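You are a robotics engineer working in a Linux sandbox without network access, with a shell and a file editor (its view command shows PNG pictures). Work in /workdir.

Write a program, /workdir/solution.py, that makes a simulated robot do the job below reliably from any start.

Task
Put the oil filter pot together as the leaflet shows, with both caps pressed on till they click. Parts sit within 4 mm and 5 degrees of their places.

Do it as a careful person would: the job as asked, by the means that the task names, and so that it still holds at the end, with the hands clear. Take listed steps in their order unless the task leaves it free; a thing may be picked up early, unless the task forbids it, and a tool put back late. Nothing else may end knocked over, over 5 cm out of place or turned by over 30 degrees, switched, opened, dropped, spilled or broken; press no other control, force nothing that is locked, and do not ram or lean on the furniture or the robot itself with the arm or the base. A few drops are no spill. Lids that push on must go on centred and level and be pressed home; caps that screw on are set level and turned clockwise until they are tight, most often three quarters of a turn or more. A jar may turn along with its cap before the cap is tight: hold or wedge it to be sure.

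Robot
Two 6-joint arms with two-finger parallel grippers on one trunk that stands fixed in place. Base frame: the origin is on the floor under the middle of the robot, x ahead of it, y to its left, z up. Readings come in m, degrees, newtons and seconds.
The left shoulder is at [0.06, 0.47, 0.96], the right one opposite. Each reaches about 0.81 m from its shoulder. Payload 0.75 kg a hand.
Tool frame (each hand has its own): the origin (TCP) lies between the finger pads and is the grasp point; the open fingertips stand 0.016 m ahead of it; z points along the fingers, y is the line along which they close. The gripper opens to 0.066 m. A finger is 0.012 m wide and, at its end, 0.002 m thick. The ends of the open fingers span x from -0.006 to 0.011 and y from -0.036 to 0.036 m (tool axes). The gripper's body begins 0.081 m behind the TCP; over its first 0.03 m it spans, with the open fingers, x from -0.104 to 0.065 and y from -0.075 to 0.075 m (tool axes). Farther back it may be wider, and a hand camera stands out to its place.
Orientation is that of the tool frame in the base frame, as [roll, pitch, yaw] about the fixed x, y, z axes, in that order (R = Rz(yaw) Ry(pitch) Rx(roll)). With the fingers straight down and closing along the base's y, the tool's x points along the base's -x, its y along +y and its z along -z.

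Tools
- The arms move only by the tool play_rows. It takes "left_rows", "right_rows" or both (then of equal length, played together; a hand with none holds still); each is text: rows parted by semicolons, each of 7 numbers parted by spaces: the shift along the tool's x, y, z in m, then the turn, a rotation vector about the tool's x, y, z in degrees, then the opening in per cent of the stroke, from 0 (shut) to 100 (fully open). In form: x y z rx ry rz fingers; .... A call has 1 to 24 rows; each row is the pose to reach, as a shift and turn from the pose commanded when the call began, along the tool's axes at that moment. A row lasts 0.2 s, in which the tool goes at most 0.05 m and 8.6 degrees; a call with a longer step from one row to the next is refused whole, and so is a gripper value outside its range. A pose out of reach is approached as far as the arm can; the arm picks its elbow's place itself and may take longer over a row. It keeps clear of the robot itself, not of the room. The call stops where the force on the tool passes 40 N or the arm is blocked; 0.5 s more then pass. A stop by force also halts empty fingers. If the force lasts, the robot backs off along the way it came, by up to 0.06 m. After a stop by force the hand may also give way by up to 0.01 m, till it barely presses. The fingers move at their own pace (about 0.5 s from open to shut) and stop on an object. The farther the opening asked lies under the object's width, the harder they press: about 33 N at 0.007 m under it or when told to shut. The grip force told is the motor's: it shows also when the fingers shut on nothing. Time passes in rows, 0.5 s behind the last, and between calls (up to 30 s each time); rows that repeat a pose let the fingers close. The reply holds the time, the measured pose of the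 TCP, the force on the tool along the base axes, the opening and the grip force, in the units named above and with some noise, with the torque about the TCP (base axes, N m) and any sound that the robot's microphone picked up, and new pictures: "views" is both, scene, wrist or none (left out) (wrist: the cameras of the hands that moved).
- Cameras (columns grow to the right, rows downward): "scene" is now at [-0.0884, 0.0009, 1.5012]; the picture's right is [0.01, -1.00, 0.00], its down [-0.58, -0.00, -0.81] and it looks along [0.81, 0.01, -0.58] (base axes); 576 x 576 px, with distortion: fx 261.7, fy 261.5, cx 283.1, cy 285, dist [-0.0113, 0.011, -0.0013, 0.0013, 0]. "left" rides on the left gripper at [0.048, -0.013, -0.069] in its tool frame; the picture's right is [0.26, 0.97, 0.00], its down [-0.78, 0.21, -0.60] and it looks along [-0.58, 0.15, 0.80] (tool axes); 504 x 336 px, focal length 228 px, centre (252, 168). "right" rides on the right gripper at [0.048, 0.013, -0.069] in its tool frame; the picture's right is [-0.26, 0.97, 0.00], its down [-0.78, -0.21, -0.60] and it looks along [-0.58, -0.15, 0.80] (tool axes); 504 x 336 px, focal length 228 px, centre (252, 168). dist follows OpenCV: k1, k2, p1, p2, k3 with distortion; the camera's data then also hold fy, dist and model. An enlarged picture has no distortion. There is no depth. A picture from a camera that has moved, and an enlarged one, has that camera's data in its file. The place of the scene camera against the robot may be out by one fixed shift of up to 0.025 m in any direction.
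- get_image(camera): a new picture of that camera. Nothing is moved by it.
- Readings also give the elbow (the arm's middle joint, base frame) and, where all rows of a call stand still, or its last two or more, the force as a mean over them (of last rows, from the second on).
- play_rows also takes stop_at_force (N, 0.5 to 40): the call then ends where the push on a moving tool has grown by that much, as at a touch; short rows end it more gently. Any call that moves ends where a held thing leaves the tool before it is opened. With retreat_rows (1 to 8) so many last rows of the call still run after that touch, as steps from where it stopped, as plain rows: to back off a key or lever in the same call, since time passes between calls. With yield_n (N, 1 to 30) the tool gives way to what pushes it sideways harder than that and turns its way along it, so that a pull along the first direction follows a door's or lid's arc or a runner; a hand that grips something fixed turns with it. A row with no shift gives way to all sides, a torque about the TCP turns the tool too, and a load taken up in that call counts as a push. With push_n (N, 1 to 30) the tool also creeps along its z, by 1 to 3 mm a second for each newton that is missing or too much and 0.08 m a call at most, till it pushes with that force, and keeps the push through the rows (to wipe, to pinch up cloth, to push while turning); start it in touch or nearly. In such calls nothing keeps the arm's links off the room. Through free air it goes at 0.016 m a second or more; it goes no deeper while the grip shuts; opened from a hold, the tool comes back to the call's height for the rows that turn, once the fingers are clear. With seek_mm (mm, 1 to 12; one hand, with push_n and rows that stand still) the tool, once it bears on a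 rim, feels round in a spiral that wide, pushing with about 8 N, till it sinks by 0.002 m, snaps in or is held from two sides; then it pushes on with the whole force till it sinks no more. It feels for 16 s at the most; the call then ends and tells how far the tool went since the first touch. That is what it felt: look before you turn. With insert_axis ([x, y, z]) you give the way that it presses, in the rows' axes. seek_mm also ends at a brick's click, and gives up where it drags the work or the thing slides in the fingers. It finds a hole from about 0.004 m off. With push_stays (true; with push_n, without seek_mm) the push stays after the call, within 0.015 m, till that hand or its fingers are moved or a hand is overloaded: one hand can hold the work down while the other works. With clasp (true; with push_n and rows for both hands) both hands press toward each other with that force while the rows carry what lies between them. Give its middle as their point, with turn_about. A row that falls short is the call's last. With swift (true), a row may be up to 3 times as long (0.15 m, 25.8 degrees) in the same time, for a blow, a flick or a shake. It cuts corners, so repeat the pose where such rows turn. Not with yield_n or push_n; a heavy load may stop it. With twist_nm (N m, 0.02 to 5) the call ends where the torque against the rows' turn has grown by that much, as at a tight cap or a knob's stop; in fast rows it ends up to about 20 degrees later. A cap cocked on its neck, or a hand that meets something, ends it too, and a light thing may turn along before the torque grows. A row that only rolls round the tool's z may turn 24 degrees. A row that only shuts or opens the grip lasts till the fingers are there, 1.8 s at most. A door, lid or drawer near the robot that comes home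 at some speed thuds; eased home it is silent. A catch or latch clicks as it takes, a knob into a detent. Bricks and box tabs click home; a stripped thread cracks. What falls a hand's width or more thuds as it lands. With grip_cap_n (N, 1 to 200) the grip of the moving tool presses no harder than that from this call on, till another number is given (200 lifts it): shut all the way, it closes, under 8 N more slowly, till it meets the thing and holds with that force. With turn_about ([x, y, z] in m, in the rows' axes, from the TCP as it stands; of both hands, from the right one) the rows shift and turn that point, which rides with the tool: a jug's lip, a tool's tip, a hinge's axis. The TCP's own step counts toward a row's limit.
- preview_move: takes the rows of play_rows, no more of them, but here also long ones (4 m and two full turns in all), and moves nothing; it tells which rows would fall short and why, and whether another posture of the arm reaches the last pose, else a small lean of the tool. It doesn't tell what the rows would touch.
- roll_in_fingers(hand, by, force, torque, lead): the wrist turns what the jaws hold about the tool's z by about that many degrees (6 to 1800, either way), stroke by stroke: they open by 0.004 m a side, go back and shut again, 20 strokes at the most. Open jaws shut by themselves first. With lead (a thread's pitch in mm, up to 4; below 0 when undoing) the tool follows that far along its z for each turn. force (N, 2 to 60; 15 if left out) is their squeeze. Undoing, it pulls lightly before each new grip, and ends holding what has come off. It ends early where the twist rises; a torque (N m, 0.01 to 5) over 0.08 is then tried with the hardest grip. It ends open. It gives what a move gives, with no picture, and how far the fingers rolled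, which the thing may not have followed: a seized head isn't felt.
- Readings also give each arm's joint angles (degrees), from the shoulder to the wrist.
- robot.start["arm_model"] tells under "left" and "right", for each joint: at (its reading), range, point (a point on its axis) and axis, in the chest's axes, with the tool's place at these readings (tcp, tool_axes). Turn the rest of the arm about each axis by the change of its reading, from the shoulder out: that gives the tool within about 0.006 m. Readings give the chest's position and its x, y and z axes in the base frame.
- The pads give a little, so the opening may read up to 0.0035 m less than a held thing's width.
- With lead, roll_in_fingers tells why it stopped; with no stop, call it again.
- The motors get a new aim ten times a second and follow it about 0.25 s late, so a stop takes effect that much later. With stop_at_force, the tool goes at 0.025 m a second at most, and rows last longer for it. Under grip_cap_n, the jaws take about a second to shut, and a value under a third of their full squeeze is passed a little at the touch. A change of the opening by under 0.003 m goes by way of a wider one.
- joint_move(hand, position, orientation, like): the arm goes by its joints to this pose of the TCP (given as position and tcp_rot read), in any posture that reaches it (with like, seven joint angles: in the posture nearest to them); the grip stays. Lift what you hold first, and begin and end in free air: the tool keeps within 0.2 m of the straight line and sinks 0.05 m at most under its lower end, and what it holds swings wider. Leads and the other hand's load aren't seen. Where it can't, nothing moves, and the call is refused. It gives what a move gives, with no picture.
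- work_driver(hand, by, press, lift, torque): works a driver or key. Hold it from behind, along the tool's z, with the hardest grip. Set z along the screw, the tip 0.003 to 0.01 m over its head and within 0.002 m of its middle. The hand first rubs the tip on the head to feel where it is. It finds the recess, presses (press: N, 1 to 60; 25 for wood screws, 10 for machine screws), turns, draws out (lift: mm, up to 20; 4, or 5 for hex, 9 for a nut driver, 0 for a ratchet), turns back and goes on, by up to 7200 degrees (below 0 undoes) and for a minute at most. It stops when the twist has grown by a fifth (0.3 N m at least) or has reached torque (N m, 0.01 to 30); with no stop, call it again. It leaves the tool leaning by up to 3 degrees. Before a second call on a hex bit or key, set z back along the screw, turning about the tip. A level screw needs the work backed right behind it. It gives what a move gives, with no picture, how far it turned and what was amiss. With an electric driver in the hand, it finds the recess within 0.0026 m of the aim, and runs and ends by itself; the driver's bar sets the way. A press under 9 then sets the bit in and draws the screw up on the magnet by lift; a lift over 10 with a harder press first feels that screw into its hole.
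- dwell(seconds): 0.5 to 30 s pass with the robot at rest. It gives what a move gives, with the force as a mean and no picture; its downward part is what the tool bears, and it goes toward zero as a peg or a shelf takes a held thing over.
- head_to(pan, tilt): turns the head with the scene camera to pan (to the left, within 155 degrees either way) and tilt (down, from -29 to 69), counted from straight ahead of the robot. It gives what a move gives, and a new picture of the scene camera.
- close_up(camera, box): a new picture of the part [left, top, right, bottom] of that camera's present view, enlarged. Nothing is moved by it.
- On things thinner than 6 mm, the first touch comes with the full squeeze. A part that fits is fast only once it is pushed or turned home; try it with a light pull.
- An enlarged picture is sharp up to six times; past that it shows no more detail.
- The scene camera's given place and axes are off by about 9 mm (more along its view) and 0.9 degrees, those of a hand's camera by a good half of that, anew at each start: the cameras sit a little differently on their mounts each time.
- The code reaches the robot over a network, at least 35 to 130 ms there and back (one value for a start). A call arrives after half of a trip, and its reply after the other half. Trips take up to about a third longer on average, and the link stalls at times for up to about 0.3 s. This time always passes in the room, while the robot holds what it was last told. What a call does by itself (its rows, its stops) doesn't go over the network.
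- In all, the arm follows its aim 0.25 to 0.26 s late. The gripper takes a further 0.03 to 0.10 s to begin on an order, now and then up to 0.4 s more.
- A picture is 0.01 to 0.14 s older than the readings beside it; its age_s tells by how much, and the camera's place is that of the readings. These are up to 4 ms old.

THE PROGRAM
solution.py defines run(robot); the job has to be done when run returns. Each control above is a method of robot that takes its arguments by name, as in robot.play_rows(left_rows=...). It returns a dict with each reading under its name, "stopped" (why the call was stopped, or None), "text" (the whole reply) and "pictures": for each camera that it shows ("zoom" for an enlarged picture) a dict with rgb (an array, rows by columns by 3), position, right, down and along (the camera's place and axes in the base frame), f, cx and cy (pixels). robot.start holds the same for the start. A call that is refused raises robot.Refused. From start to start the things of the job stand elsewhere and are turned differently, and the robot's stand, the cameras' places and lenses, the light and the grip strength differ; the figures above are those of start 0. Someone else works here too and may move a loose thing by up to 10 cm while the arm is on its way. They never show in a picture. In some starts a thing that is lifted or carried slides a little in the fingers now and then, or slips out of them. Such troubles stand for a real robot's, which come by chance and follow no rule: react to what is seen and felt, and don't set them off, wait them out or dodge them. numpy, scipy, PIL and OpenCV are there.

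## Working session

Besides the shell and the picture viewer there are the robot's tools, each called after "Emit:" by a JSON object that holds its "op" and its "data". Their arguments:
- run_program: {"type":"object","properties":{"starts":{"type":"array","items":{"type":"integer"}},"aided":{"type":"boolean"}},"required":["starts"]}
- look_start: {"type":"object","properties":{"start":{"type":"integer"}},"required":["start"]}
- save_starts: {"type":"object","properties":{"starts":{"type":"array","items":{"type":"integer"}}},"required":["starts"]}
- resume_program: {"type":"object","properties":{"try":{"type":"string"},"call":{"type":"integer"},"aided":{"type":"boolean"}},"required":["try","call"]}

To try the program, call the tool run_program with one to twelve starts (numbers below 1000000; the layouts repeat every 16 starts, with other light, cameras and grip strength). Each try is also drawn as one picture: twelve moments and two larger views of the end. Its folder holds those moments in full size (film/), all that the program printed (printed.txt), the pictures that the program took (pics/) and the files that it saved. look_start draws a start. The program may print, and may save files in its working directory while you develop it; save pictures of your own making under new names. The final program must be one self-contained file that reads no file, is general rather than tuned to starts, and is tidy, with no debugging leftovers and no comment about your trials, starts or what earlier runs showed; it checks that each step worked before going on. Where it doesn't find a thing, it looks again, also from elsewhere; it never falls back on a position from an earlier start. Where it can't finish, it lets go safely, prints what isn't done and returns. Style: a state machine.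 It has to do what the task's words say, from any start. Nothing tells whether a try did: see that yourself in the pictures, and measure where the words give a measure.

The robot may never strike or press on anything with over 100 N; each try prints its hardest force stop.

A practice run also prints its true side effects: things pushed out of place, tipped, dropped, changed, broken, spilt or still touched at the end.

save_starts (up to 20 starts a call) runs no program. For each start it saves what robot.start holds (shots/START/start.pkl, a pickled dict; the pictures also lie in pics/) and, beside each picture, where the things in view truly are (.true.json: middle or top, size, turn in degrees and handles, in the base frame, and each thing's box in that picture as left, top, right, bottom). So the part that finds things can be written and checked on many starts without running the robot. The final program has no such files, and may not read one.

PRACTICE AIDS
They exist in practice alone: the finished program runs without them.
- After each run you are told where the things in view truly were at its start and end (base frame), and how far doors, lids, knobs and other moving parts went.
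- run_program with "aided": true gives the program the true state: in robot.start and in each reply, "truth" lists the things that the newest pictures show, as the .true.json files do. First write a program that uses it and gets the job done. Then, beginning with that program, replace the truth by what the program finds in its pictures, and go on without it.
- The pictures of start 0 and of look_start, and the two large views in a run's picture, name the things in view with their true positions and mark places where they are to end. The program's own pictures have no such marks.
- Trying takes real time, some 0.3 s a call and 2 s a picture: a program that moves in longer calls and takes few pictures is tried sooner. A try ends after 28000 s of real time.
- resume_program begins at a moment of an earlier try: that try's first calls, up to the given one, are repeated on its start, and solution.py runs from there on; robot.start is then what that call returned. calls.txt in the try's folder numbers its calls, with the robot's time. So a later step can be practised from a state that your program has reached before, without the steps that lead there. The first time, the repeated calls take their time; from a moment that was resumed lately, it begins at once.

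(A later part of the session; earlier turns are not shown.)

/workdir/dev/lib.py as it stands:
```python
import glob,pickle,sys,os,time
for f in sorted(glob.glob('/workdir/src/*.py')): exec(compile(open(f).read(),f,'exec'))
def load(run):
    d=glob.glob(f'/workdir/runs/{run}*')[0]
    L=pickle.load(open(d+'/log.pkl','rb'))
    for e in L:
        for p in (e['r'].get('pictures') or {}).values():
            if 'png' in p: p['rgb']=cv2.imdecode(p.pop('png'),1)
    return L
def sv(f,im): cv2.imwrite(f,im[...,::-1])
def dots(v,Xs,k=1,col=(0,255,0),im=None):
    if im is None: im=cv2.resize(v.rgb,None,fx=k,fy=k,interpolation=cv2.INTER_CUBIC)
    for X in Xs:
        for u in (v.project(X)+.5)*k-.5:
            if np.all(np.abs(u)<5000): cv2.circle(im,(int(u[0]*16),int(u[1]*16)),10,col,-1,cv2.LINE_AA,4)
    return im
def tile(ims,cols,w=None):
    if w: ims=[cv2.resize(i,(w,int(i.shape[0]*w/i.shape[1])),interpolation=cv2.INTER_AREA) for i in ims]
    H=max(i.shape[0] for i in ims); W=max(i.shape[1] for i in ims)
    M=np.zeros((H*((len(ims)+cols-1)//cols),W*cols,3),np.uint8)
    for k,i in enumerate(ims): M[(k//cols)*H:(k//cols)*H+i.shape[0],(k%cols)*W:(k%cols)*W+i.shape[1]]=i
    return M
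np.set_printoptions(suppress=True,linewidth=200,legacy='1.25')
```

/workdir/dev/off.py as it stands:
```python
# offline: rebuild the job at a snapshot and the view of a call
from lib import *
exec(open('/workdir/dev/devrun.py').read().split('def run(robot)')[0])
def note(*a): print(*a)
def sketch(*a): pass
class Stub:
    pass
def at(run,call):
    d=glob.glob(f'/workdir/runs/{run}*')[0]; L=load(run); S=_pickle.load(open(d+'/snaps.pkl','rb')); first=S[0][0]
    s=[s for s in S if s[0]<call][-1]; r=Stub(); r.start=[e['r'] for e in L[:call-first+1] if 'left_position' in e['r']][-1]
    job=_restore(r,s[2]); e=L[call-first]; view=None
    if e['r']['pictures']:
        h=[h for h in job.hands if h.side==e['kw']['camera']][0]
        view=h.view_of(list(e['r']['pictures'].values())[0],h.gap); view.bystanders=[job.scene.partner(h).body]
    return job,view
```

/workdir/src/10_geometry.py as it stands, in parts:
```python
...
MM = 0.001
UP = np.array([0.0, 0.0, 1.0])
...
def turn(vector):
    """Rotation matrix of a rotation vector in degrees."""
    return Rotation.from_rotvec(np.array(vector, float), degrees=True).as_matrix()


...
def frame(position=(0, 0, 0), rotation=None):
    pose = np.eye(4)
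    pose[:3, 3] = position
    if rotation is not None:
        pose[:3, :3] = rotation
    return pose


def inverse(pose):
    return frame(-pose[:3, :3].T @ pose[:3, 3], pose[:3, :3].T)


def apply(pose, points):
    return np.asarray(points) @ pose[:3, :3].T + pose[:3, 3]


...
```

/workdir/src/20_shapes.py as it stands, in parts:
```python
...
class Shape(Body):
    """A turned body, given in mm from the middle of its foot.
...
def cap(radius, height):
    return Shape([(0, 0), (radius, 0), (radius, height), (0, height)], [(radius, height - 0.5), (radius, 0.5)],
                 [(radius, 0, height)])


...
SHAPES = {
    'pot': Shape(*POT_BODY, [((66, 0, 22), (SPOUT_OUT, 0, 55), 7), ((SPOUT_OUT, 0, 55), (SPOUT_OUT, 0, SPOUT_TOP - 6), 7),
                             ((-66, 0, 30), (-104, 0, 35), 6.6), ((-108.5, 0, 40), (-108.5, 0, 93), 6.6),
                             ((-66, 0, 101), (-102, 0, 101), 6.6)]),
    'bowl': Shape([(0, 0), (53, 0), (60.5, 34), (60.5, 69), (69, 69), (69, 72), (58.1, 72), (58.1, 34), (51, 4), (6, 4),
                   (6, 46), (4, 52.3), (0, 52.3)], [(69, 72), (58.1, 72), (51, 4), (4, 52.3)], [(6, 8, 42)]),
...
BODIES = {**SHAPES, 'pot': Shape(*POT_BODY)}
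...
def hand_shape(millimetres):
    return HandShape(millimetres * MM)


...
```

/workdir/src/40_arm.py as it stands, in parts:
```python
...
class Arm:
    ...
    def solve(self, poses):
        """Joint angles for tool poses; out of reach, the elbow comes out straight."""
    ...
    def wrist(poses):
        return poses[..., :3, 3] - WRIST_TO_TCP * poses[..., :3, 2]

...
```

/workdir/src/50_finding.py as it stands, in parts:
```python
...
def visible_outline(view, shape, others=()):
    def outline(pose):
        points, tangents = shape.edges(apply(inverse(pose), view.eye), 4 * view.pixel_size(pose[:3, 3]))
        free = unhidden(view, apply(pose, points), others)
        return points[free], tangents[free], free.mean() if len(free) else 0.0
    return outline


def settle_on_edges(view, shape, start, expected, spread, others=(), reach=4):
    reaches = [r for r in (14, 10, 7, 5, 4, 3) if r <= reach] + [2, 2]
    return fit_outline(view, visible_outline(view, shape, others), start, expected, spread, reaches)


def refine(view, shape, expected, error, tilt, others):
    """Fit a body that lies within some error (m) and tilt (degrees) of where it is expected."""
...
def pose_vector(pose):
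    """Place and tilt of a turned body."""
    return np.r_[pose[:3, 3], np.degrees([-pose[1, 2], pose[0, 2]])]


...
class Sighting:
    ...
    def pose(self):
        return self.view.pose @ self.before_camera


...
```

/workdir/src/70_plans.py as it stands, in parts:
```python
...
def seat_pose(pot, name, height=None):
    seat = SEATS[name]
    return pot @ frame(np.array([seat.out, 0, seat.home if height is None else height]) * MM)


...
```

View /tmp/a.png

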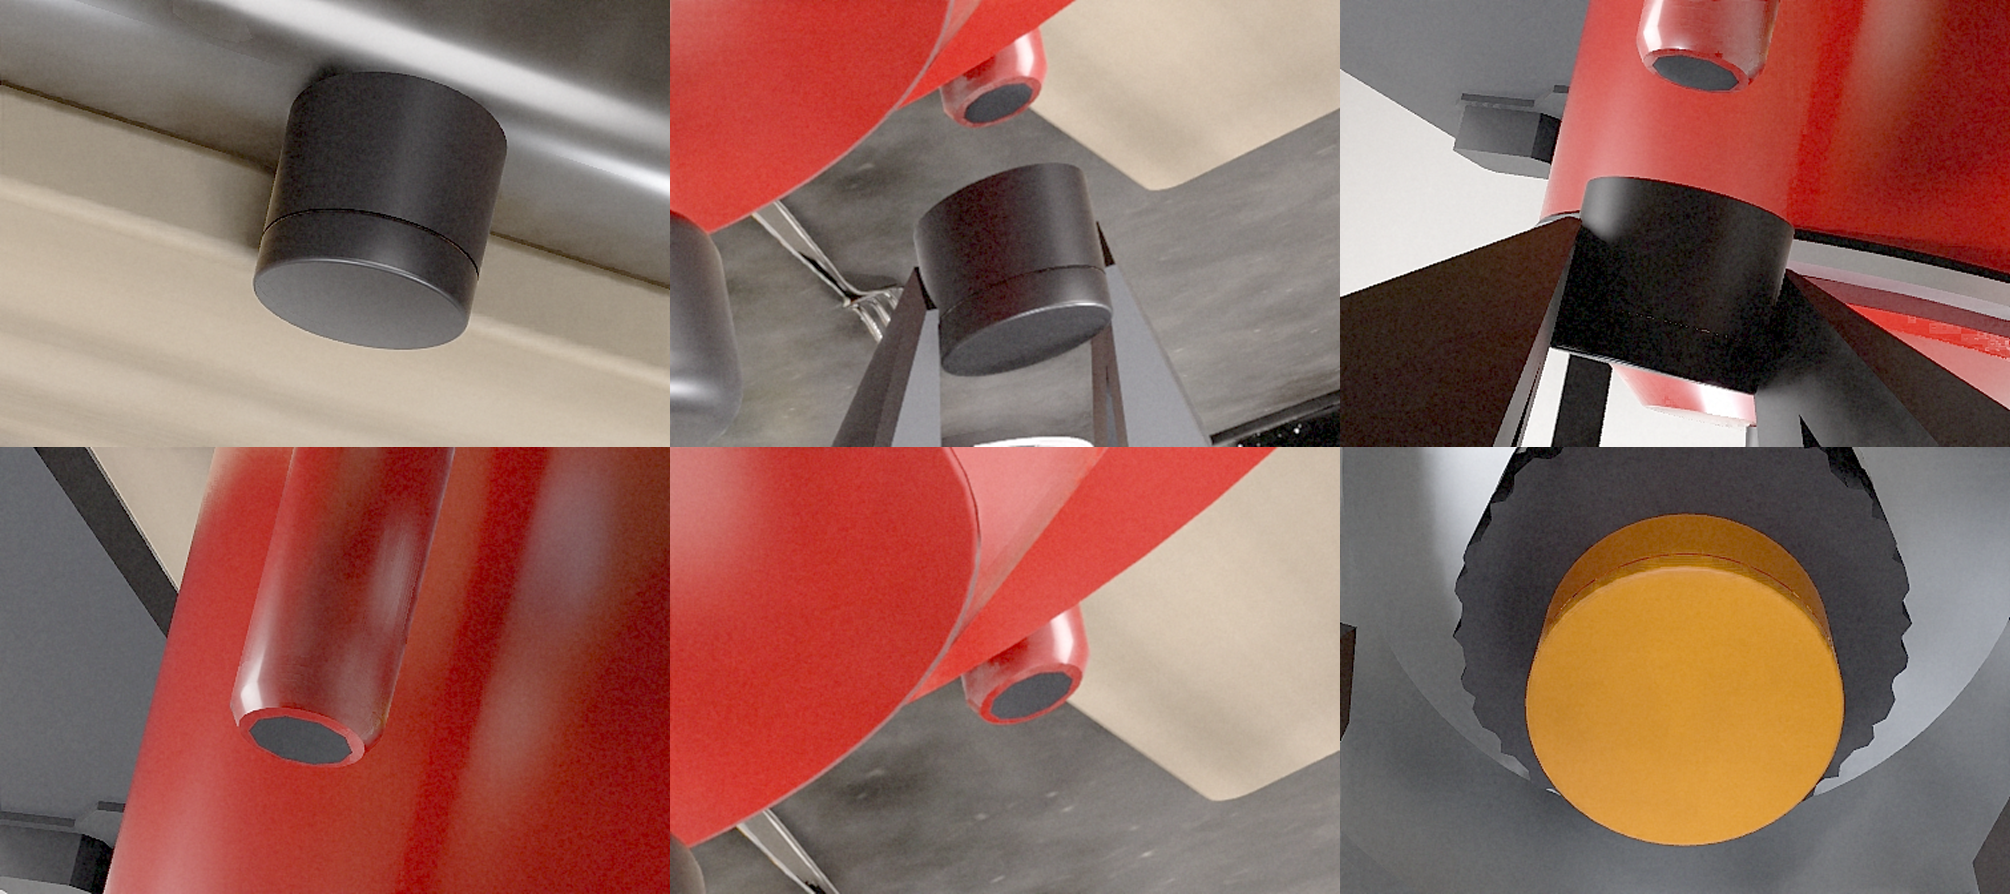

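```bash
cd /workdir/dev && cat > c2.py <<'E'
from off import *
import json
for t in json.load(open('/workdir/shots/11/pics/000_scene.true.json'))['things']:
    if 'cap' in t['name'] or 'pot' in t['name']: print(t['name'],t.get('size'),t.get('foot_top_z'))
J={c:at('015',c) for c in (237,246,247,249,250,268,269,132,140,141)}
for r in (10.6,10.8,11,11.2,11.5):
  for h in (18,):
    sh=cap(r,h); out=[]
    for c in (237,247,250,246):
        job,v=J[c]; P=job.scene.poses['spout cap'] if c==237 else job.plan.hand.pose@job.plan.in_hand
        f=refine(v,sh,P,.009,3,v.bystanders); f=refine(v,sh,f.pose,.003,3,v.bystanders); out.append('%.2f %s'%(f.support,((pose_vector(f.pose)-pose_vector(P))*[1e3,1e3,1e3,1,1]).round(1)))
    print(r,h,*out)
for r in (16.4,16.6,16.8,17,17.3):
    sh=cap(r,14); out=[]
    for c in (132,140,141):
        job,v=J[c]; P=job.scene.poses['clamp cap'] if c==132 else job.plan.hand.pose@job.plan.in_hand
        f=refine(v,sh,P,.009,3,v.bystanders); f=refine(v,sh,f.pose,.003,3,v.bystanders); out.append('%.2f %s'%(f.support,((pose_vector(f.pose)-pose_vector(P))*[1e3,1e3,1e3,1,1]).round(1)))
    print(r,*out)
ims=[]
for dark,top,tube in ((4.4,5.5,7),(4.2,5.5,7),(4.6,5.5,7),(4.4,5.3,7),(4.4,5.7,7),(4.4,5.5,6.8),(4.4,5.5,7.2)):
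    sh=Shape([(0,0),(tube,0),(tube,113),(top,116),(0,116)],[(top,116),(dark,116)],[(tube,85,112)]); out=[]
    for c in (246,247,268,269):
        job,v=J[c]; pot=job.scene.poses['pot']; P=seat_pose(pot,'spout cap',0)
        oth=[(BODIES['pot'],pot),(SHAPES['lid'],job.scene.poses['lid'])]+v.bystanders
        f=refine(v,sh,P,.008,.3,oth); out.append('%.2f %.2f %s'%(f.support,f.seen,((pose_vector(f.pose)-pose_vector(P))*[1e3,1e3,1e3,1,1]).round(1)))
        if len(ims)<4: ims.append(dots(v,[apply(f.pose,visible_outline(v,sh,oth)(f.pose)[0])],k=2))
    print(dark,top,tube,*out)
sv('/tmp/a.png',tile(ims,2))
E
python3 c2.py
```

```text
oil filter pot [0.23, 0.132, 0.125] [0.926, 1.051]
oil pot lid [0.138, 0.138, 0.051] [0.926, 0.977]
clamp cap [0.034, 0.034, 0.014] [0.914, 0.928]
spout cap [0.023, 0.023, 0.018] [0.914, 0.932]
oil pot leaflet [0.42, 0.193, 0.265] [0.914, 1.179]
oil pot board [0.94, 0.2, 0.012] [0.914, 0.926]
10.6 18 0.72 [-10.7   2.4   0.7   0.2   2.2] 0.68 [ -5.6 -11.3   4.4  -0.7  -0.3] 0.70 [ -5.8 -11.5   4.9  -0.3  -0.1] 0.79 [ 0.6  3.7  0.1 -0.2 -1. ]
10.8 18 0.76 [-9.3  2.6  0.1  0.3  1.4] 0.71 [-3.  -5.1  1.3 -2.6  0.2] 0.69 [-4.7 -8.8  3.8  0.2 -1.2] 0.90 [ 0.6  3.3  0.1 -0.4 -1.2]
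11 18 0.78 [-8.5  2.8 -0.3  0.3  1.7] 0.73 [-3.8 -7.8  3.1 -0.2 -1.7] 0.72 [-4.3 -8.2  3.5 -0.2 -1.2] 0.84 [ 0.6  2.9  0.1 -0.8 -1.2]
11.2 18 0.62 [-7.1  3.1 -0.9  0.7  1.2] 0.66 [-3.8 -7.1  2.9 -0.2 -1.2] 0.69 [-3.8 -6.9  3.  -0.4 -1.3] 0.76 [ 0.6  2.6  0.1 -1.  -1.4]
11.5 18 0.58 [-3.1  3.9 -2.4  0.3  1.6] 0.55 [-3.7 -6.3  2.6 -0.7 -1.1] 0.53 [-3.3 -6.6  2.8 -1.  -1.7] 0.73 [ 0.8  2.2  0.1 -1.  -1.6]
16.4 0.92 [ 1.5  3.9  4.6  0.6 -0.8] 0.87 [-1.3  2.3  2.4 -0.8 -0.6] 0.85 [-8.7  0.7  5.  -0.6 -3.1]
16.6 0.91 [ 1.1  3.6  3.3  0.7 -1. ] 0.86 [-1.   1.8  1.6 -0.7 -0.5] 0.82 [-5.9  2.   3.8  0.3 -3.7]
16.8 0.90 [ 0.6  3.3  1.9  0.8 -1. ] 0.85 [-0.8  1.3  0.9 -0.5 -0.6] 0.81 [-3.2  3.3  2.6  0.7 -4.1]
17 0.89 [ 0.1  2.9  0.5  0.8 -1.1] 0.84 [-0.5  0.9  0.2 -0.3 -0.6] 0.82 [-0.5  4.5  1.4  1.  -4.5]
17.3 0.87 [-0.6  2.4 -1.6  0.9 -1.2] 0.83 [-0.2  0.2 -0.9 -0.  -0.5] 0.78 [ 4.5  6.7 -1.6  0.5 -2.9]
4.4 5.5 7 0.55 0.82 [-0.9  2.8  2.  -0.2  0. ] 0.79 0.47 [-3.9 -5.   3.9  0.  -0.1] 0.49 0.96 [-1.8  1.3  1.5 -0.1  0.3] 0.51 0.54 [ 3.  15.2 -5.7  0.1  0.1]
4.2 5.5 7 0.49 0.81 [-1.   3.3  1.9  0.   0.1] 0.75 0.48 [-4.8 -7.6  5.3  0.1 -0.2] 0.47 0.96 [-1.5  3.2  2.   0.1  0.4] 0.55 0.53 [ 1.4 10.6 -3.8 -0.1  0. ]
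4.6 5.5 7 0.49 0.82 [-1.3  2.4  1.7 -0.2  0.2] 0.70 0.46 [-4.3 -6.6  4.7  0.1 -0.2] 0.57 0.96 [-1.9 -0.   0.7  0.2  0. ] 0.51 0.53 [ 1.   9.8 -3.3  0.1  0.1]
4.4 5.3 7 0.46 0.81 [-3.4 -2.8 -0.4  0.  -0.3] 0.55 0.46 [-1.9  2.3  0.2  0.   0. ] 0.50 0.96 [-2.2 -0.4  1.  -0.3  0.3] 0.51 0.52 [-1.6  3.1  0.   0.1  0. ]
4.4 5.7 7 0.57 0.82 [-1.4  1.8  1.7 -0.3  0.1] 0.78 0.48 [-2.6 -2.1  2.5  0.  -0.2] 0.59 0.96 [-2.1 -0.7  0.8 -0.4  0.2] 0.54 0.54 [ 4.2 18.1 -7.4 -0.   0.1]
4.4 5.5 6.8 0.58 0.82 [-1.   2.4  1.9 -0.2  0.1] 0.79 0.47 [-3.9 -5.   3.9  0.  -0.1] 0.59 0.96 [-1.   2.   1.9 -0.2  0.1] 0.51 0.54 [ 3.  15.2 -5.7  0.1  0.1]
4.4 5.5 7.2 0.55 0.82 [-0.8  2.7  2.  -0.2  0. ] 0.79 0.47 [-3.9 -5.   3.9  0.  -0.1] 0.46 0.96 [-0.8  2.6  2.1 -0.1  0.1] 0.51 0.54 [ 3.  15.2 -5.7  0.1  0.1]
```

View /tmp/a.png

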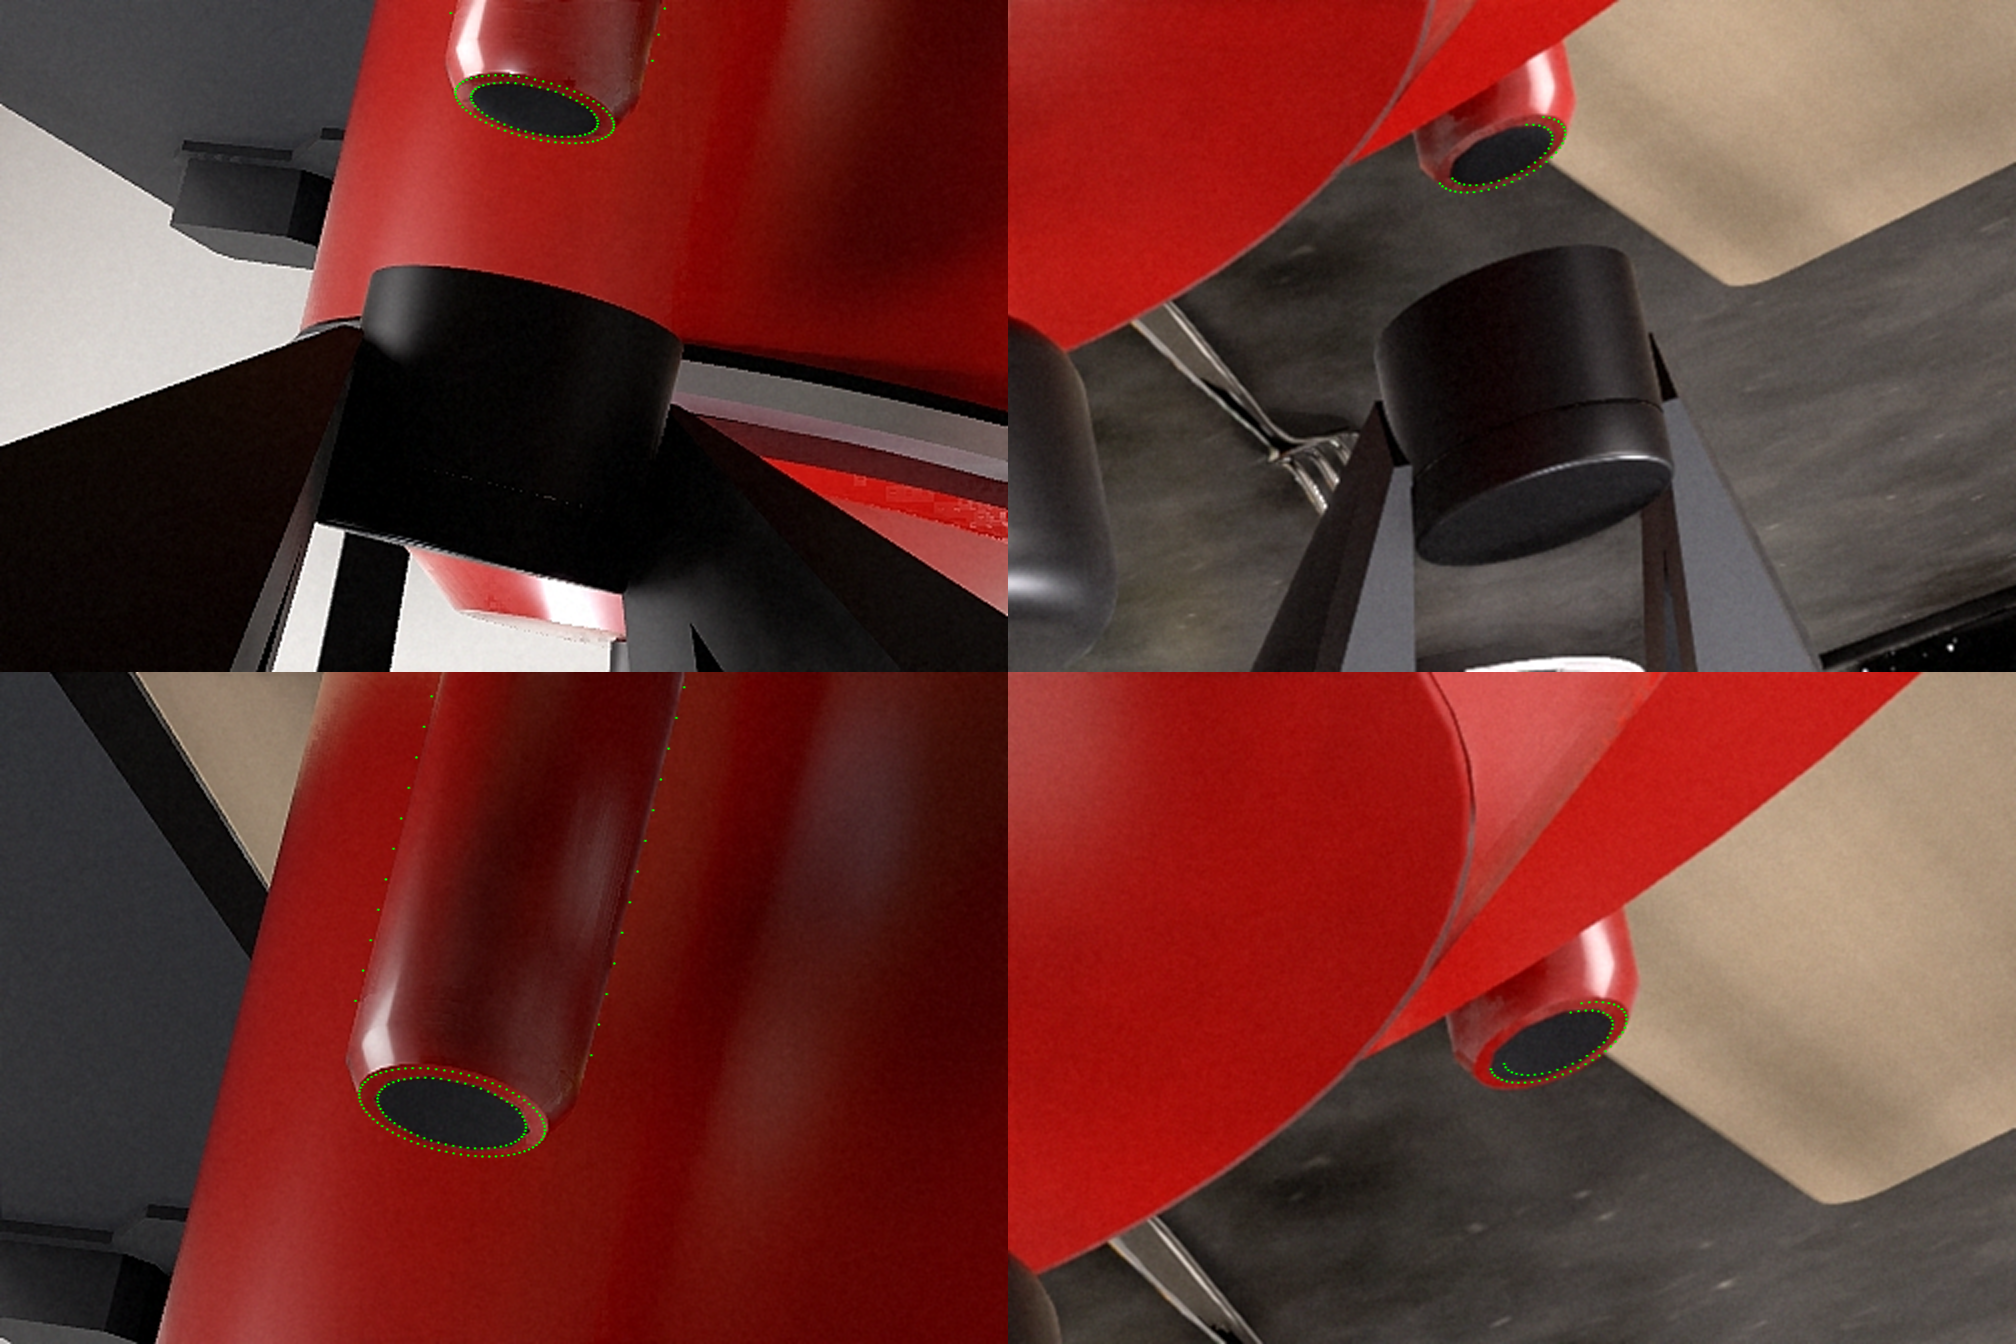

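```bash
cd /workdir/dev && sed -i 's/\[(radius, height - 0.5), (radius, 0.5)\]/[(radius - 0.2, height - 0.2), (radius, 0)]/' ../src/20_shapes.py && cat > c3.py <<'E'
from off import *
J={c:at('015',c) for c in (237,246,247,249,250,268,269)}
caps={}
for c in (237,246,247,249,250):
    job,v=J[c]; P=job.scene.poses['spout cap'] if c==237 else job.plan.hand.pose@job.plan.in_hand; sh=SHAPES['spout cap']
    f=refine(v,sh,P,.011,3,v.bystanders); f=settle_on_edges(v,sh,f.pose,f.pose,[.02]*3+[4,4,1],v.bystanders,3); caps[c]=f.pose
    print(c,'%.2f'%f.support,(pose_vector(f.pose)*[1e3,1e3,1e3,1,1]).round(1),np.sqrt(np.diag(f.covariance)[:5]).round(4),(v.eye*1000).round())
for k in (1,1.04,1.08):
    dark,top,tube=4.45*k,5.65*k,6.8*k
    sh=Shape([(0,0),(tube,0),(tube,113),(top,116),(0,116)],[(top,116),(dark,116)],[(tube,85,112)]); out=[]
    for c in (246,247,249,268,269):
        job,v=J[c]; pot=job.scene.poses['pot']; P=seat_pose(pot,'spout cap',0)
        oth=[(BODIES['pot'],pot)]+v.bystanders
        f=refine(v,sh,P,.011,.3,oth); f=settle_on_edges(v,sh,f.pose,f.pose,[.02]*3+[.3,.3,1],oth,3); tip=apply(f.pose,UP*.116)
        print(k,c,'%.2f %.2f'%(f.support,f.seen),(tip*1000).round(1),((tip-caps[c][:3,3])*1000).round(1) if c in caps else '',(apply(inverse(pot),tip)*1000).round(1))
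E
python3 c3.py
```

```text
237 0.80 [280.  291.  910.9  -0.1  -0.1] [0.0001 0.     0.     0.1188 0.1068] [170. 269. 971.]
246 0.79 [ 410.8  213.2 1056.6    0.5   -0.7] [0.0001 0.0001 0.     0.0956 0.1136] [ 446.  302. 1076.]
247 0.72 [ 410.   212.2 1058.1   -0.2    0.9] [0.0001 0.0003 0.0001 0.1597 0.1526] [ 339.   36. 1133.]
249 0.74 [ 408.7  212.2 1048.7    0.9   -0.1] [0.0001 0.0001 0.     0.0889 0.0926] [ 444.  300. 1068.]
250 0.80 [ 408.4  213.  1049.5    1.    -0.3] [0.0001 0.0002 0.0001 0.1182 0.1185] [ 339.   36. 1132.]
1 246 0.59 0.82 [ 409.6  217.9 1043.6] [ -1.1   4.7 -13. ] [107.    1.3 117.6]
1 247 0.69 0.81 [ 407.6  213.  1044.8] [ -2.4   0.8 -13.3] [102.1   3.1 118.8]
1 249 0.56 0.84 [ 409.3  216.1 1042.6] [ 0.6  4.  -6.1] [105.3   1.5 116.6]
1 268 0.62 0.96 [ 409.9  217.8 1043.7]  [107.    1.  117.7]
1 269 0.74 0.88 [ 407.6  212.9 1045. ]  [102.    3.1 119. ]
1.04 246 0.59 0.82 [ 408.2  214.6 1042.4] [ -2.5   1.5 -14.2] [103.7   2.6 116.4]
1.04 247 0.68 0.83 [ 410.3  220.  1041.4] [  0.3   7.8 -16.8] [109.2   0.7 115.4]
1.04 249 0.58 0.84 [ 407.9  212.7 1041.5] [-0.9  0.5 -7.2] [101.7   2.8 115.5]
1.04 268 0.61 0.97 [ 408.6  214.6 1042.3]  [103.7   2.1 116.3]
1.04 269 0.74 0.88 [ 410.4  220.  1041.5]  [109.1   0.6 115.5]
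1.08 246 0.59 0.82 [ 406.8  211.3 1041.1] [ -4.   -1.9 -15.5] [100.3   3.9 115.1]
1.08 247 0.68 0.83 [ 413.   227.  1037.9] [  3.1  14.8 -20.2] [116.2  -1.8 111.9]
1.08 249 0.57 0.84 [ 406.6  209.5 1040.6] [-2.2 -2.7 -8.2] [ 98.5   4.  114.6]
1.08 268 0.62 0.98 [ 407.3  211.3 1040.8]  [100.3   3.4 114.8]
1.08 269 0.73 0.88 [ 413.1  227.  1038. ]  [116.3  -1.9 112. ]
```

```bash
cd /workdir/dev && cat > c4.py <<'E'
from off import *
job,_=at('015',172); L=load('015'); Lh,Rh=job.hands
def seg(a,b,n=30): return np.linspace(a,b,n)
for c in range(99,272):
    r=L[c-98]['r']
    if 'left_position' not in r: continue
    Lh.reply.clear(); Lh.reply.update(r)
    P=[h.reading for h in job.hands]; sk=[apply(p,hand_shape(round(h.gap/MM)).skin) for p,h in zip(P,job.hands)]
    fa=[seg(np.array(r[h.side+'_elbow']),h.wrist(p)) for p,h in zip(P,job.hands)]
    ha=[seg(h.wrist(p),p[:3,3]) for p,h in zip(P,job.hands)]
    d=lambda a,b: np.linalg.norm(a[:,None]-b[None],axis=2).min()*1000
    o=[d(sk[0],sk[1]),d(sk[0],fa[1]),d(sk[1],fa[0]),d(fa[0],fa[1]),d(ha[0],ha[1]),d(ha[0],fa[1]),d(ha[1],fa[0])]
    msg=[v for k,v in r.items() if 'out of reach' in k]
    if o[0]<70 or msg: print(c,np.round(o),str(msg)[:90])
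E
python3 c4.py | awk 'NR%2==1' | head -50
```

```text
109 [ 66. 220. 139. 298. 177. 306. 211.] []
114 [ 69. 227. 141. 301. 177. 309. 203.] []
116 [ 67. 226. 140. 300. 176. 308. 202.] []
118 [ 69. 229. 142. 302. 178. 310. 201.] []
120 [ 68. 226. 141. 301. 176. 308. 203.] []
124 [ 69. 230. 143. 302. 178. 310. 201.] []
126 [ 67. 241. 148. 307. 179. 315. 193.] []
174 [  5. 139.  49. 188.  92. 189.  69.] ['row 1 (row 1: the arm would meet the other arm; short by 0.012 m and 2.0 degrees)']
176 [  5. 139.  49. 188.  92. 190.  69.] ['row 1 (row 1: the arm would meet the other arm; short by 0.012 m and 2.0 degrees)']
178 [  4. 139.  49. 188.  92. 190.  69.] ['row 1 (row 1: the arm would meet the other arm; short by 0.009 m and 0.0 degrees)']
180 [  4. 139.  49. 188.  92. 190.  68.] ['row 1 (row 1: the arm would meet the other arm; short by 0.014 m and 1.0 degrees)']
182 [  5. 140.  48. 189.  91. 190.  68.] []
184 [ 49. 219.  95. 266. 126. 269. 105.] []
196 [189. 345. 293. 451. 289. 452. 324.] ['row 2 (row 2: joint 5 at its end (1 is at the shoulder); short by 0.012 m and 1.0 degree
244 [ 25. 169. 149. 274. 175. 271. 232.] []
```

```bash
cd /workdir/dev && cat > c5.py <<'E'
from off import *
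L=load('015')
for a,b in ((112,126),(141,155)):
    job,_=at('015',a+1); h=job.hands[0]; prev=None
    for c in range(a-3,b):
        e=L[c-98]; r=e['r']
        if 'left_position' not in r: continue
        h.reply.clear(); h.reply.update(r); q=h.joints; P=h.reading
        if prev is not None and 'left_rows' in e['kw']:
            row=np.array(e['kw']['left_rows'].split(';')[-1].split(),float)
            cmd=prev[1]@frame(row[:3],turn(row[3:6])); dq=h.solve(cmd)-prev[0]
            print(c,'cmd',dq.round(2),'got',(q-prev[0]).round(2),'dp',((P-prev[1])[:3,3]*1000).round(1),'pos',(P[:3,3]*1000).round(1))
        prev=q,P
E
python3 c5.py
```

```text
110 cmd [ 0.01 -0.62  3.76 -0.15 -3.1  -0.52] got [-0.02 -0.43  3.41  0.1  -2.98 -0.93] dp [  1.8  -2.1 -13.4] pos [ 408.8  117.1 1068.6]
113 cmd [ 0.14 -1.42  4.27 -0.06 -3.09 -0.36] got [ 0.03 -1.84  5.   -0.2  -3.46 -0.37] dp [-1.6  2.  -9.7] pos [ 407.2  119.1 1058.9]
114 cmd [ 0.11  1.84 -1.48  0.45  0.99  0.01] got [ 0.06  0.66 -1.31  0.3   1.16 -0.04] dp [-0.9 -1.2  1.1] pos [ 406.3  117.9 1060. ]
115 cmd [ 0.05 -1.62  1.24 -0.46 -1.37  0.06] got [ 0.18 -0.16  0.47 -0.3  -1.21  0.08] dp [ 1.6 -2.4 -1. ] pos [ 407.9  115.5 1059. ]
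116 cmd [-0.33 -0.06  0.08  0.44  1.04 -0.02] got [-0.06 -0.14  0.33  0.1   0.8   0.05] dp [-2.6  2.8 -0.6] pos [ 405.3  118.3 1058.4]
117 cmd [-0.08  0.07 -0.95  0.04 -0.97 -0.08] got [-0.05 -0.1  -0.46  0.2  -0.84 -0.05] dp [ 2.5 -2.9  3.4] pos [ 407.8  115.4 1061.8]
118 cmd [-0.04  1.54  0.99 -0.46  1.03 -0.03] got [-0.1   0.52  0.06 -0.4   1.22  0.01] dp [-0.9  4.  -5. ] pos [ 406.9  119.4 1056.8]
119 cmd [ 0.06 -1.78  0.22  0.53 -1.39 -0.04] got [ 0.03 -0.54  0.43  0.3  -1.49  0.03] dp [ 1.4 -3.2  2.6] pos [ 408.3  116.2 1059.4]
120 cmd [ 0.03  1.59 -0.98 -0.06  1.34 -0.06] got [ 0.   -0.16  0.13  0.1   0.62 -0.21] dp [-2.2  1.7  0.6] pos [ 406.1  117.9 1060. ]
123 cmd [-0.01  0.49 -0.64 -0.45  0.34  0.01] got [ 0.01  0.46 -0.41 -0.1   0.35 -0.09] dp [ 0.6 -0.2 -1.9] pos [ 406.7  117.7 1058.1]
124 cmd [-0.02 -1.61  1.64 -0.07 -1.52 -0.17] got [-0.01  0.05  0.28 -0.2  -0.84 -0.  ] dp [ 2.2 -1.1 -1.9] pos [ 408.9  116.6 1056.2]
125 cmd [ 0.02 -1.37  7.01  0.03 -5.28 -0.81] got [ 0.   -1.08  6.91  0.   -5.13 -0.69] dp [ -1.6   1.4 -26.5] pos [ 407.3  118.  1029.7]
139 cmd [ 36.9    4.15 -22.84   1.99  12.45 115.83] got [ 37.99   4.68 -26.56   0.2   14.38 116.39] dp [-112.8 -296.6   96.5] pos [ 408.   113.7 1076. ]
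142 cmd [-1.83  0.39  2.24  3.4  -0.96 -0.84] got [-1.93 -0.08  3.51  3.3  -1.93 -0.93] dp [  3.4   4.7 -17.8] pos [ 411.4  118.4 1058.2]
143 cmd [ 0.51  0.53 -2.08 -0.54  1.63  0.08] got [ 0.36  0.76 -1.78 -0.4   1.92 -0.04] dp [-2.3 -0.3  2.5] pos [ 409.1  118.1 1060.7]
144 cmd [-0.06 -1.65  1.13  0.47 -1.51  0.32] got [ 0.05 -0.4   1.01  0.2  -1.62  0.16] dp [ 1.1 -2.7 -1.7] pos [ 410.2  115.4 1059. ]
145 cmd [-0.31  1.56 -1.29 -0.04  1.31 -0.03] got [-0.01  0.08 -0.89  0.1   1.11  0.29] dp [-1.4  1.1  3.8] pos [ 408.8  116.5 1062.8]
146 cmd [-0.1   0.09  0.99 -0.43 -0.99 -0.52] got [-0.18  0.08  0.31 -0.1  -0.78 -0.59] dp [ 2.9 -0.2 -2.2] pos [ 411.7  116.3 1060.6]
147 cmd [ 0.09  0.   -0.01 -0.03  0.98  0.47] got [-0.05  0.06  0.38 -0.2   0.76  0.16] dp [-1.6  3.2 -2.4] pos [ 410.1  119.5 1058.2]
148 cmd [ 0.34 -0.07 -1.06  0.47 -0.99  0.11] got [ 0.2   0.13 -0.58  0.3  -0.85  0.39] dp [ 1.2 -5.1  1.8] pos [ 411.3  114.4 1060. ]
149 cmd [-0.06 -1.55  0.83 -0.43  1.1  -0.48] got [ 0.04 -0.56  0.61 -0.3   0.55 -0.35] dp [-2.5  3.5  1.8] pos [ 408.8  117.9 1061.8]
152 cmd [ 0.26  2.4  -2.12 -0.7   0.86  0.33] got [ 0.12  1.11 -1.88 -0.6   1.17 -0.07] dp [ 2.  -0.8  0. ] pos [ 410.8  117.1 1061.8]
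153 cmd [ 0.13 -1.88  2.61 -0.12 -1.98  0.02] got [ 0.27 -0.25  1.98 -0.3  -1.82  0.35] dp [ 0.2 -2.  -7.8] pos [ 411.   115.1 1054. ]
154 cmd [-0.31 -1.51  5.86  0.42 -4.22 -0.54] got [-0.04 -2.39  5.97  0.1  -4.58 -0.23] dp [-1.5  1.8 -9.9] pos [ 409.5  116.9 1044.1]
```

```bash
cd /workdir/dev && cat e4.py e5.py e6.py m5.py m6.py | cut -c1-220
```

```text
def gaze(a, target, dist, az, lean, pixel=(252, 85)):
    R = tool_rotation(az, lean)
    ray = R @ a.mount[:3, :3] @ unit(np.array([(pixel[0] - 252) / 227.5, (pixel[1] - 168) / 227.5, 1]))
    return frame(np.asarray(target) - dist * ray - R @ a.mount[:3, 3], R)
def zoom(robot, a, target, radius):
    p = apply(inverse(a.pose @ a.mount), target); u = 227.5 * p[:2] / p[2] + [252, 168]
    h = np.clip(227.5 * radius / p[2] + 12, 28, 168); h = int(h / 2) * 2; w = h * 3 // 2
    u = np.clip(u, [w, h], [504 - w, 336 - h]).astype(int)
    return robot.close_up(camera=a.side, box=[int(u[0] - w), int(u[1] - h), int(u[0] + w), int(u[1] + h)])
def go(a, p):
    if a.leeway(p) < 0: print('leeway', a.side, a.leeway(p), a.joints_for(p).round()); return False
    high = raised(a.pose, max(0, 1.16 - a.pose[2, 3]))
    a.slide(a.aim_for(high), 0.2)
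    a.swing(a.joints_for(raised(p, max(0, 1.16 - p[2, 3]))))
    st = a.slide(a.aim_for(p), 0.15)
    if st: print('stopped', st)
    return True
def fingers(robot, arm):
    X, T = finger_outline(STROKE); robot.tag = 'fingers'
    pics = [robot.get_image(camera=arm.side)['pictures'][arm.side], robot.close_up(camera=arm.side, box=[102, 30, 402, 230])['pictures']['zoom']]
    sh = lattice(span(.021, .0015), span(.015, .0015), span(.027, .0015))
    pose = frame(sh[View.of(pics[0], arm.given_mount).edge_scores(X, T, sh, 2).argmax()])
    for p in pics:
        v = View.of(p, arm.given_mount)
        def outline(pose):
            ok = v.shows(v.project(apply(pose, X))); return X[ok], T[ok], ok.mean()
        pose = fit_outline(v, outline, pose, np.eye(4), [.01] * 6, [5, 4, 3, 2, 2]).pose
    arm.mount = inverse(pose) @ arm.given_mount
def run(robot):
    L, R = Arm(robot, 'left'), Arm(robot, 'right')
    park = {L: frame((0.34, 0.50, 1.30), tool_rotation(-15, 65)), R: frame((0.30, -0.42, 1.32), tool_rotation(20, 65))}
    for a in (L, R): a.swing(a.joints_for(park[a])); fingers(robot, a)
    for op in (0.036, 0.008, STROKE):
        L.opening = op; L.play([L.aim] * 4); robot.tag = 'gap'; robot.get_image(camera='left')
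    C = {'pot': (0.403, 0.118, 0.99), 'spout': (0.403, 0.228, 1.04), 'bowl': (0.337, 0.531, 0.975), 'post': (0.337, 0.531, 0.96), 'support disc': (0.428, 0.299, 0.93),
         'felt ring': (0.438, 0.384, 0.931), 'cartridge': (0.338, 0.384, 0.935), 'clamp cap': (0.523, 0.408, 0.921), 'spout cap': (0.276, 0.296, 0.923),
         'strainer': (0.387, -0.099, 0.941), 'lid': (0.386, -0.271, 0.951)}
    plan = [(L, 'pot', .26, -45, 8, .09, 'spout'), (L, 'pot', .3, -10, 25, .1, 'spout'), (L, 'pot', .28, -85, 30, .1, 'spout'), (L, 'pot', .26, 120, -22, .09, None),
            (L, 'support disc', .19, -30, 0, .03, 'felt ring'), (L, 'support disc', .22, -60, 45, .03, None), (L, 'cartridge', .2, 140, -5, .03, None), (L, 'clamp cap', .2, -10, 30, .02, 'felt ring'),
            (L, 'spout cap', .2, -120, 10, .015, None), (L, 'bowl', .22, 170, -5, .07, 'post'), (L, 'bowl', .22, 90, 15, .07, 'post'), (L, 'bowl', .26, 90, 48, .07, None),
            (L, None), (R, 'strainer', .2, 30, 2, .07, None), (R, 'strainer', .24, 80, 45, .06, 'pot'), (R, 'lid', .2, 30, 0, .07, None), (R, 'lid', .24, 60, 50, .06, None), (R, 'pot', .3, 30, 42, .1, None)]
    for a, n, *rest in plan:
        robot.tag = None
        if n is None: go(a, park[a]); continue
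        dist, az, lean, rad, more = rest
        if not go(a, gaze(a, C[n], dist, az, lean)): continue
        robot.tag = n; zoom(robot, a, C[n], rad)
        if more: robot.tag = more; zoom(robot, a, C[more], 0.08 if more == 'pot' else 0.025)
    robot.tag = None
    go(R, park[R])
    t = np.array([0.38, -0.1, 1.25])
    L.opening = 0.05
    go(L, frame(t, tool_rotation(-60, 80)))
    for az, lean in ((108, 85), (70, 70), (30, 72)):
        robot.tag = None
        p = gaze(R, t - 0.03 * L.pose[:3, 2], 0.24, az, lean); R.swing(R.joints_for(p)); print(R.leeway(p))
        robot.tag = 'hand'; zoom(robot, R, t - 0.04 * L.pose[:3, 2], 0.06)

def run(robot):
    L = Hand(robot, 'left')
    P = frame((0.44, 0.2, 1.12), tool_rotation(-40, 15))
    L.swing(L.joints_for(P))
    def note(tag):
        r = L.reply; robot.log[-1]['aim'] = L.aim.copy(); robot.log[-1]['tag'] = tag
    note('arrive')
    for k in range(3): L.play([L.aim] * 2); note('hold')
    for ax in range(3):
        for s in [1] * 7 + [-1] * 12 + [1] * 5:
            L.play([shifted(L.aim, np.eye(3)[ax] * s * 0.0015)] * 2); note(f'step{ax}')
    for k in range(3):
        L.slide(shifted(P, [0.03 * (k - 1), 0.02, 0.03])); L.slide(P); note('come')
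        for i in range(6):
            e = L.reading
            L.play([frame(L.aim[:3, 3] + P[:3, 3] - e[:3, 3], P[:3, :3] @ e[:3, :3].T @ L.aim[:3, :3])] * 2); note('settle')
    Q = frame((0.44, 0.47, 0.99), tool_rotation(-10, 10))
    L.opening = 0.0
    L.swing(L.joints_for(raised(Q, 0.12))); L.slide(Q); note('over')
    for f in (2, 4, 7):
        L.slide(raised(Q, 0.04)); note('up')
        st = L.slide(Q, 0.025, stop_at_force=f); note(f'free{f}')
    L.slide(Q)
    for k in range(24):
        L.play([raised(L.aim, -0.003 if k else -0.025)] * 3); note('press')
        if L.reply['left_ft_force'][2] > 30 or L.reply['stopped']: break
    L.slide(Q); note('up')
    L.slide(raised(Q, -0.07), 0.025, stop_at_force=6); note('guarded')
    for k in range(2): L.play([L.aim] * 3); note('after')
    for n in (5, 12):
        L.play([L.aim] * 10, push_n=n); note(f'push{n}')
        L.play([L.aim] * 3); note('after')
    L.slide(raised(Q, 0.1))

def run(robot):
    L = Hand(robot, 'left'); rng = np.random.default_rng(1)
    B = np.array([.1, .7, .35, .15, .3, .1])
    for P in (frame((0.46, 0.08, 1.1), tool_rotation(-45, 25)), frame((0.42, 0.3, 1.03), tool_rotation(-20, 10))):
      L.band = B; L.swing([L.joints_for(P)])
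      for name, band, hold, drop in (('plain', 0 * B, 0, 0), ('comp', B, 0, 0), ('comp hold', B, 2, 0), ('funnel', B, 0, 0.0025), ('funnel hold', B, 2, 0.0025), ('plain funnel', 0 * B, 2, 0.0025)):
        E = []; robot.tag = name
        for k in range(4):
            L.band = band
            G = shifted(P, rng.uniform(-1, 1, 3) * 0.004 + UP * 5 * drop); out = []
            for i in range(5):
                G = raised(G, -drop); q = L.joints_for(G)
                L.track([(L.joints + q) / 2] + [q] * (1 + hold)); e = (L.pose - G)[:3, 3] * 1000; out.append((np.hypot(*e[:2]), e[2]))
            E.append(out)
        E = np.sqrt((np.array(E) ** 2).mean(0))
        print(name, 'xy', E[:, 0].round(1), 'z', E[:, 1].round(1))
from lib import *
L=load(sys.argv[1])
class R: start=L[0]['r']
a=Hand(R,'left'); aim=a.reading; pc=a.solve(aim); pq=a.joints
for i,e in enumerate(L):
    rows=e['kw'].get('left_rows')
    if not rows: continue
    W=[aim@frame(r[:3],turn(r[3:6])) for r in [np.array(x.split(),float) for x in rows.split(';')]]; aim=W[-1]; a.reply=e['r']
    c=a.solve(aim); q=a.joints
    f=lambda v:' '.join('%5.2f'%x for x in v)
    if int(sys.argv[2])<=i<int(sys.argv[3]): print(i,len(W),'dc',f(c-pc),'| dq',f(q-pq),'| lead',f(c-q),'| t %.1f'%e['r']['time_s'])
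    pc,pq=c,q
from lib import *
L=load(sys.argv[1])
class R: start=L[0]['r']
a=Hand(R,'left'); aim=a.reading; pc=a.solve(aim); pq=a.joints
def jac(q):
    P=a.forward(q)[0]; J=[]
    for k in range(6):
        Q=a.forward(q+np.eye(6)[k]*.01)[0]; J.append(np.r_[(Q-P)[:3,3],np.radians(turn_vector(Q[:3,:3]@P[:3,:3].T))]/np.radians(.01))
    return np.array(J).T
for i,e in enumerate(L):
    rows=e['kw'].get('left_rows')
    if not rows: continue
    W=[aim@frame(r[:3],turn(r[3:6])) for r in [np.array(x.split(),float) for x in rows.split(';')]]; aim=W[-1]; a.reply=e['r']
    c=a.solve(aim); q=np.delete(e['r']['left_joint angles'],2); tau=-jac(q).T@np.r_[a.force,e['r']['left_ft_torque']]
    f=lambda v:' '.join('%5.2f'%x for x in v)
    if int(sys.argv[2])<=i<int(sys.argv[3]): print(i,'dc',f((c-pc)[[0,1,2,4]]),'| dq',f((q-pq)[[0,1,2,4]]),'| lead',f((c-q)[[0,1,2,4]]),'| tau',f(tau[[0,1,2,4]]),'| off',f((a.reading-aim)[:3,3]*1000))
    pc,pq=c,q
```

```bash
cd /workdir/dev && cat > c6.py <<'E'
from off import *
V={c:at('015',c)[1] for c in (250,255,258,261,264,269)}
ref=V[269]; ims=[]
for c,v in V.items():
    s=ref.focal/v.focal; M=np.array([[s,0,ref.centre[0]-s*v.centre[0]],[0,s,ref.centre[1]-s*v.centre[1]]])
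    im=cv2.warpAffine(v.rgb,M,(504,336)); e=cv2.Canny(ref.rgb,60,120)>0; im[e]=(0,255,0); cv2.putText(im,str(c),(5,25),0,.8,(255,255,0),2); ims.append(im)
sv('/tmp/a.png',tile(ims,3,600))
E
python3 c6.py
```

```text
(no output)
```

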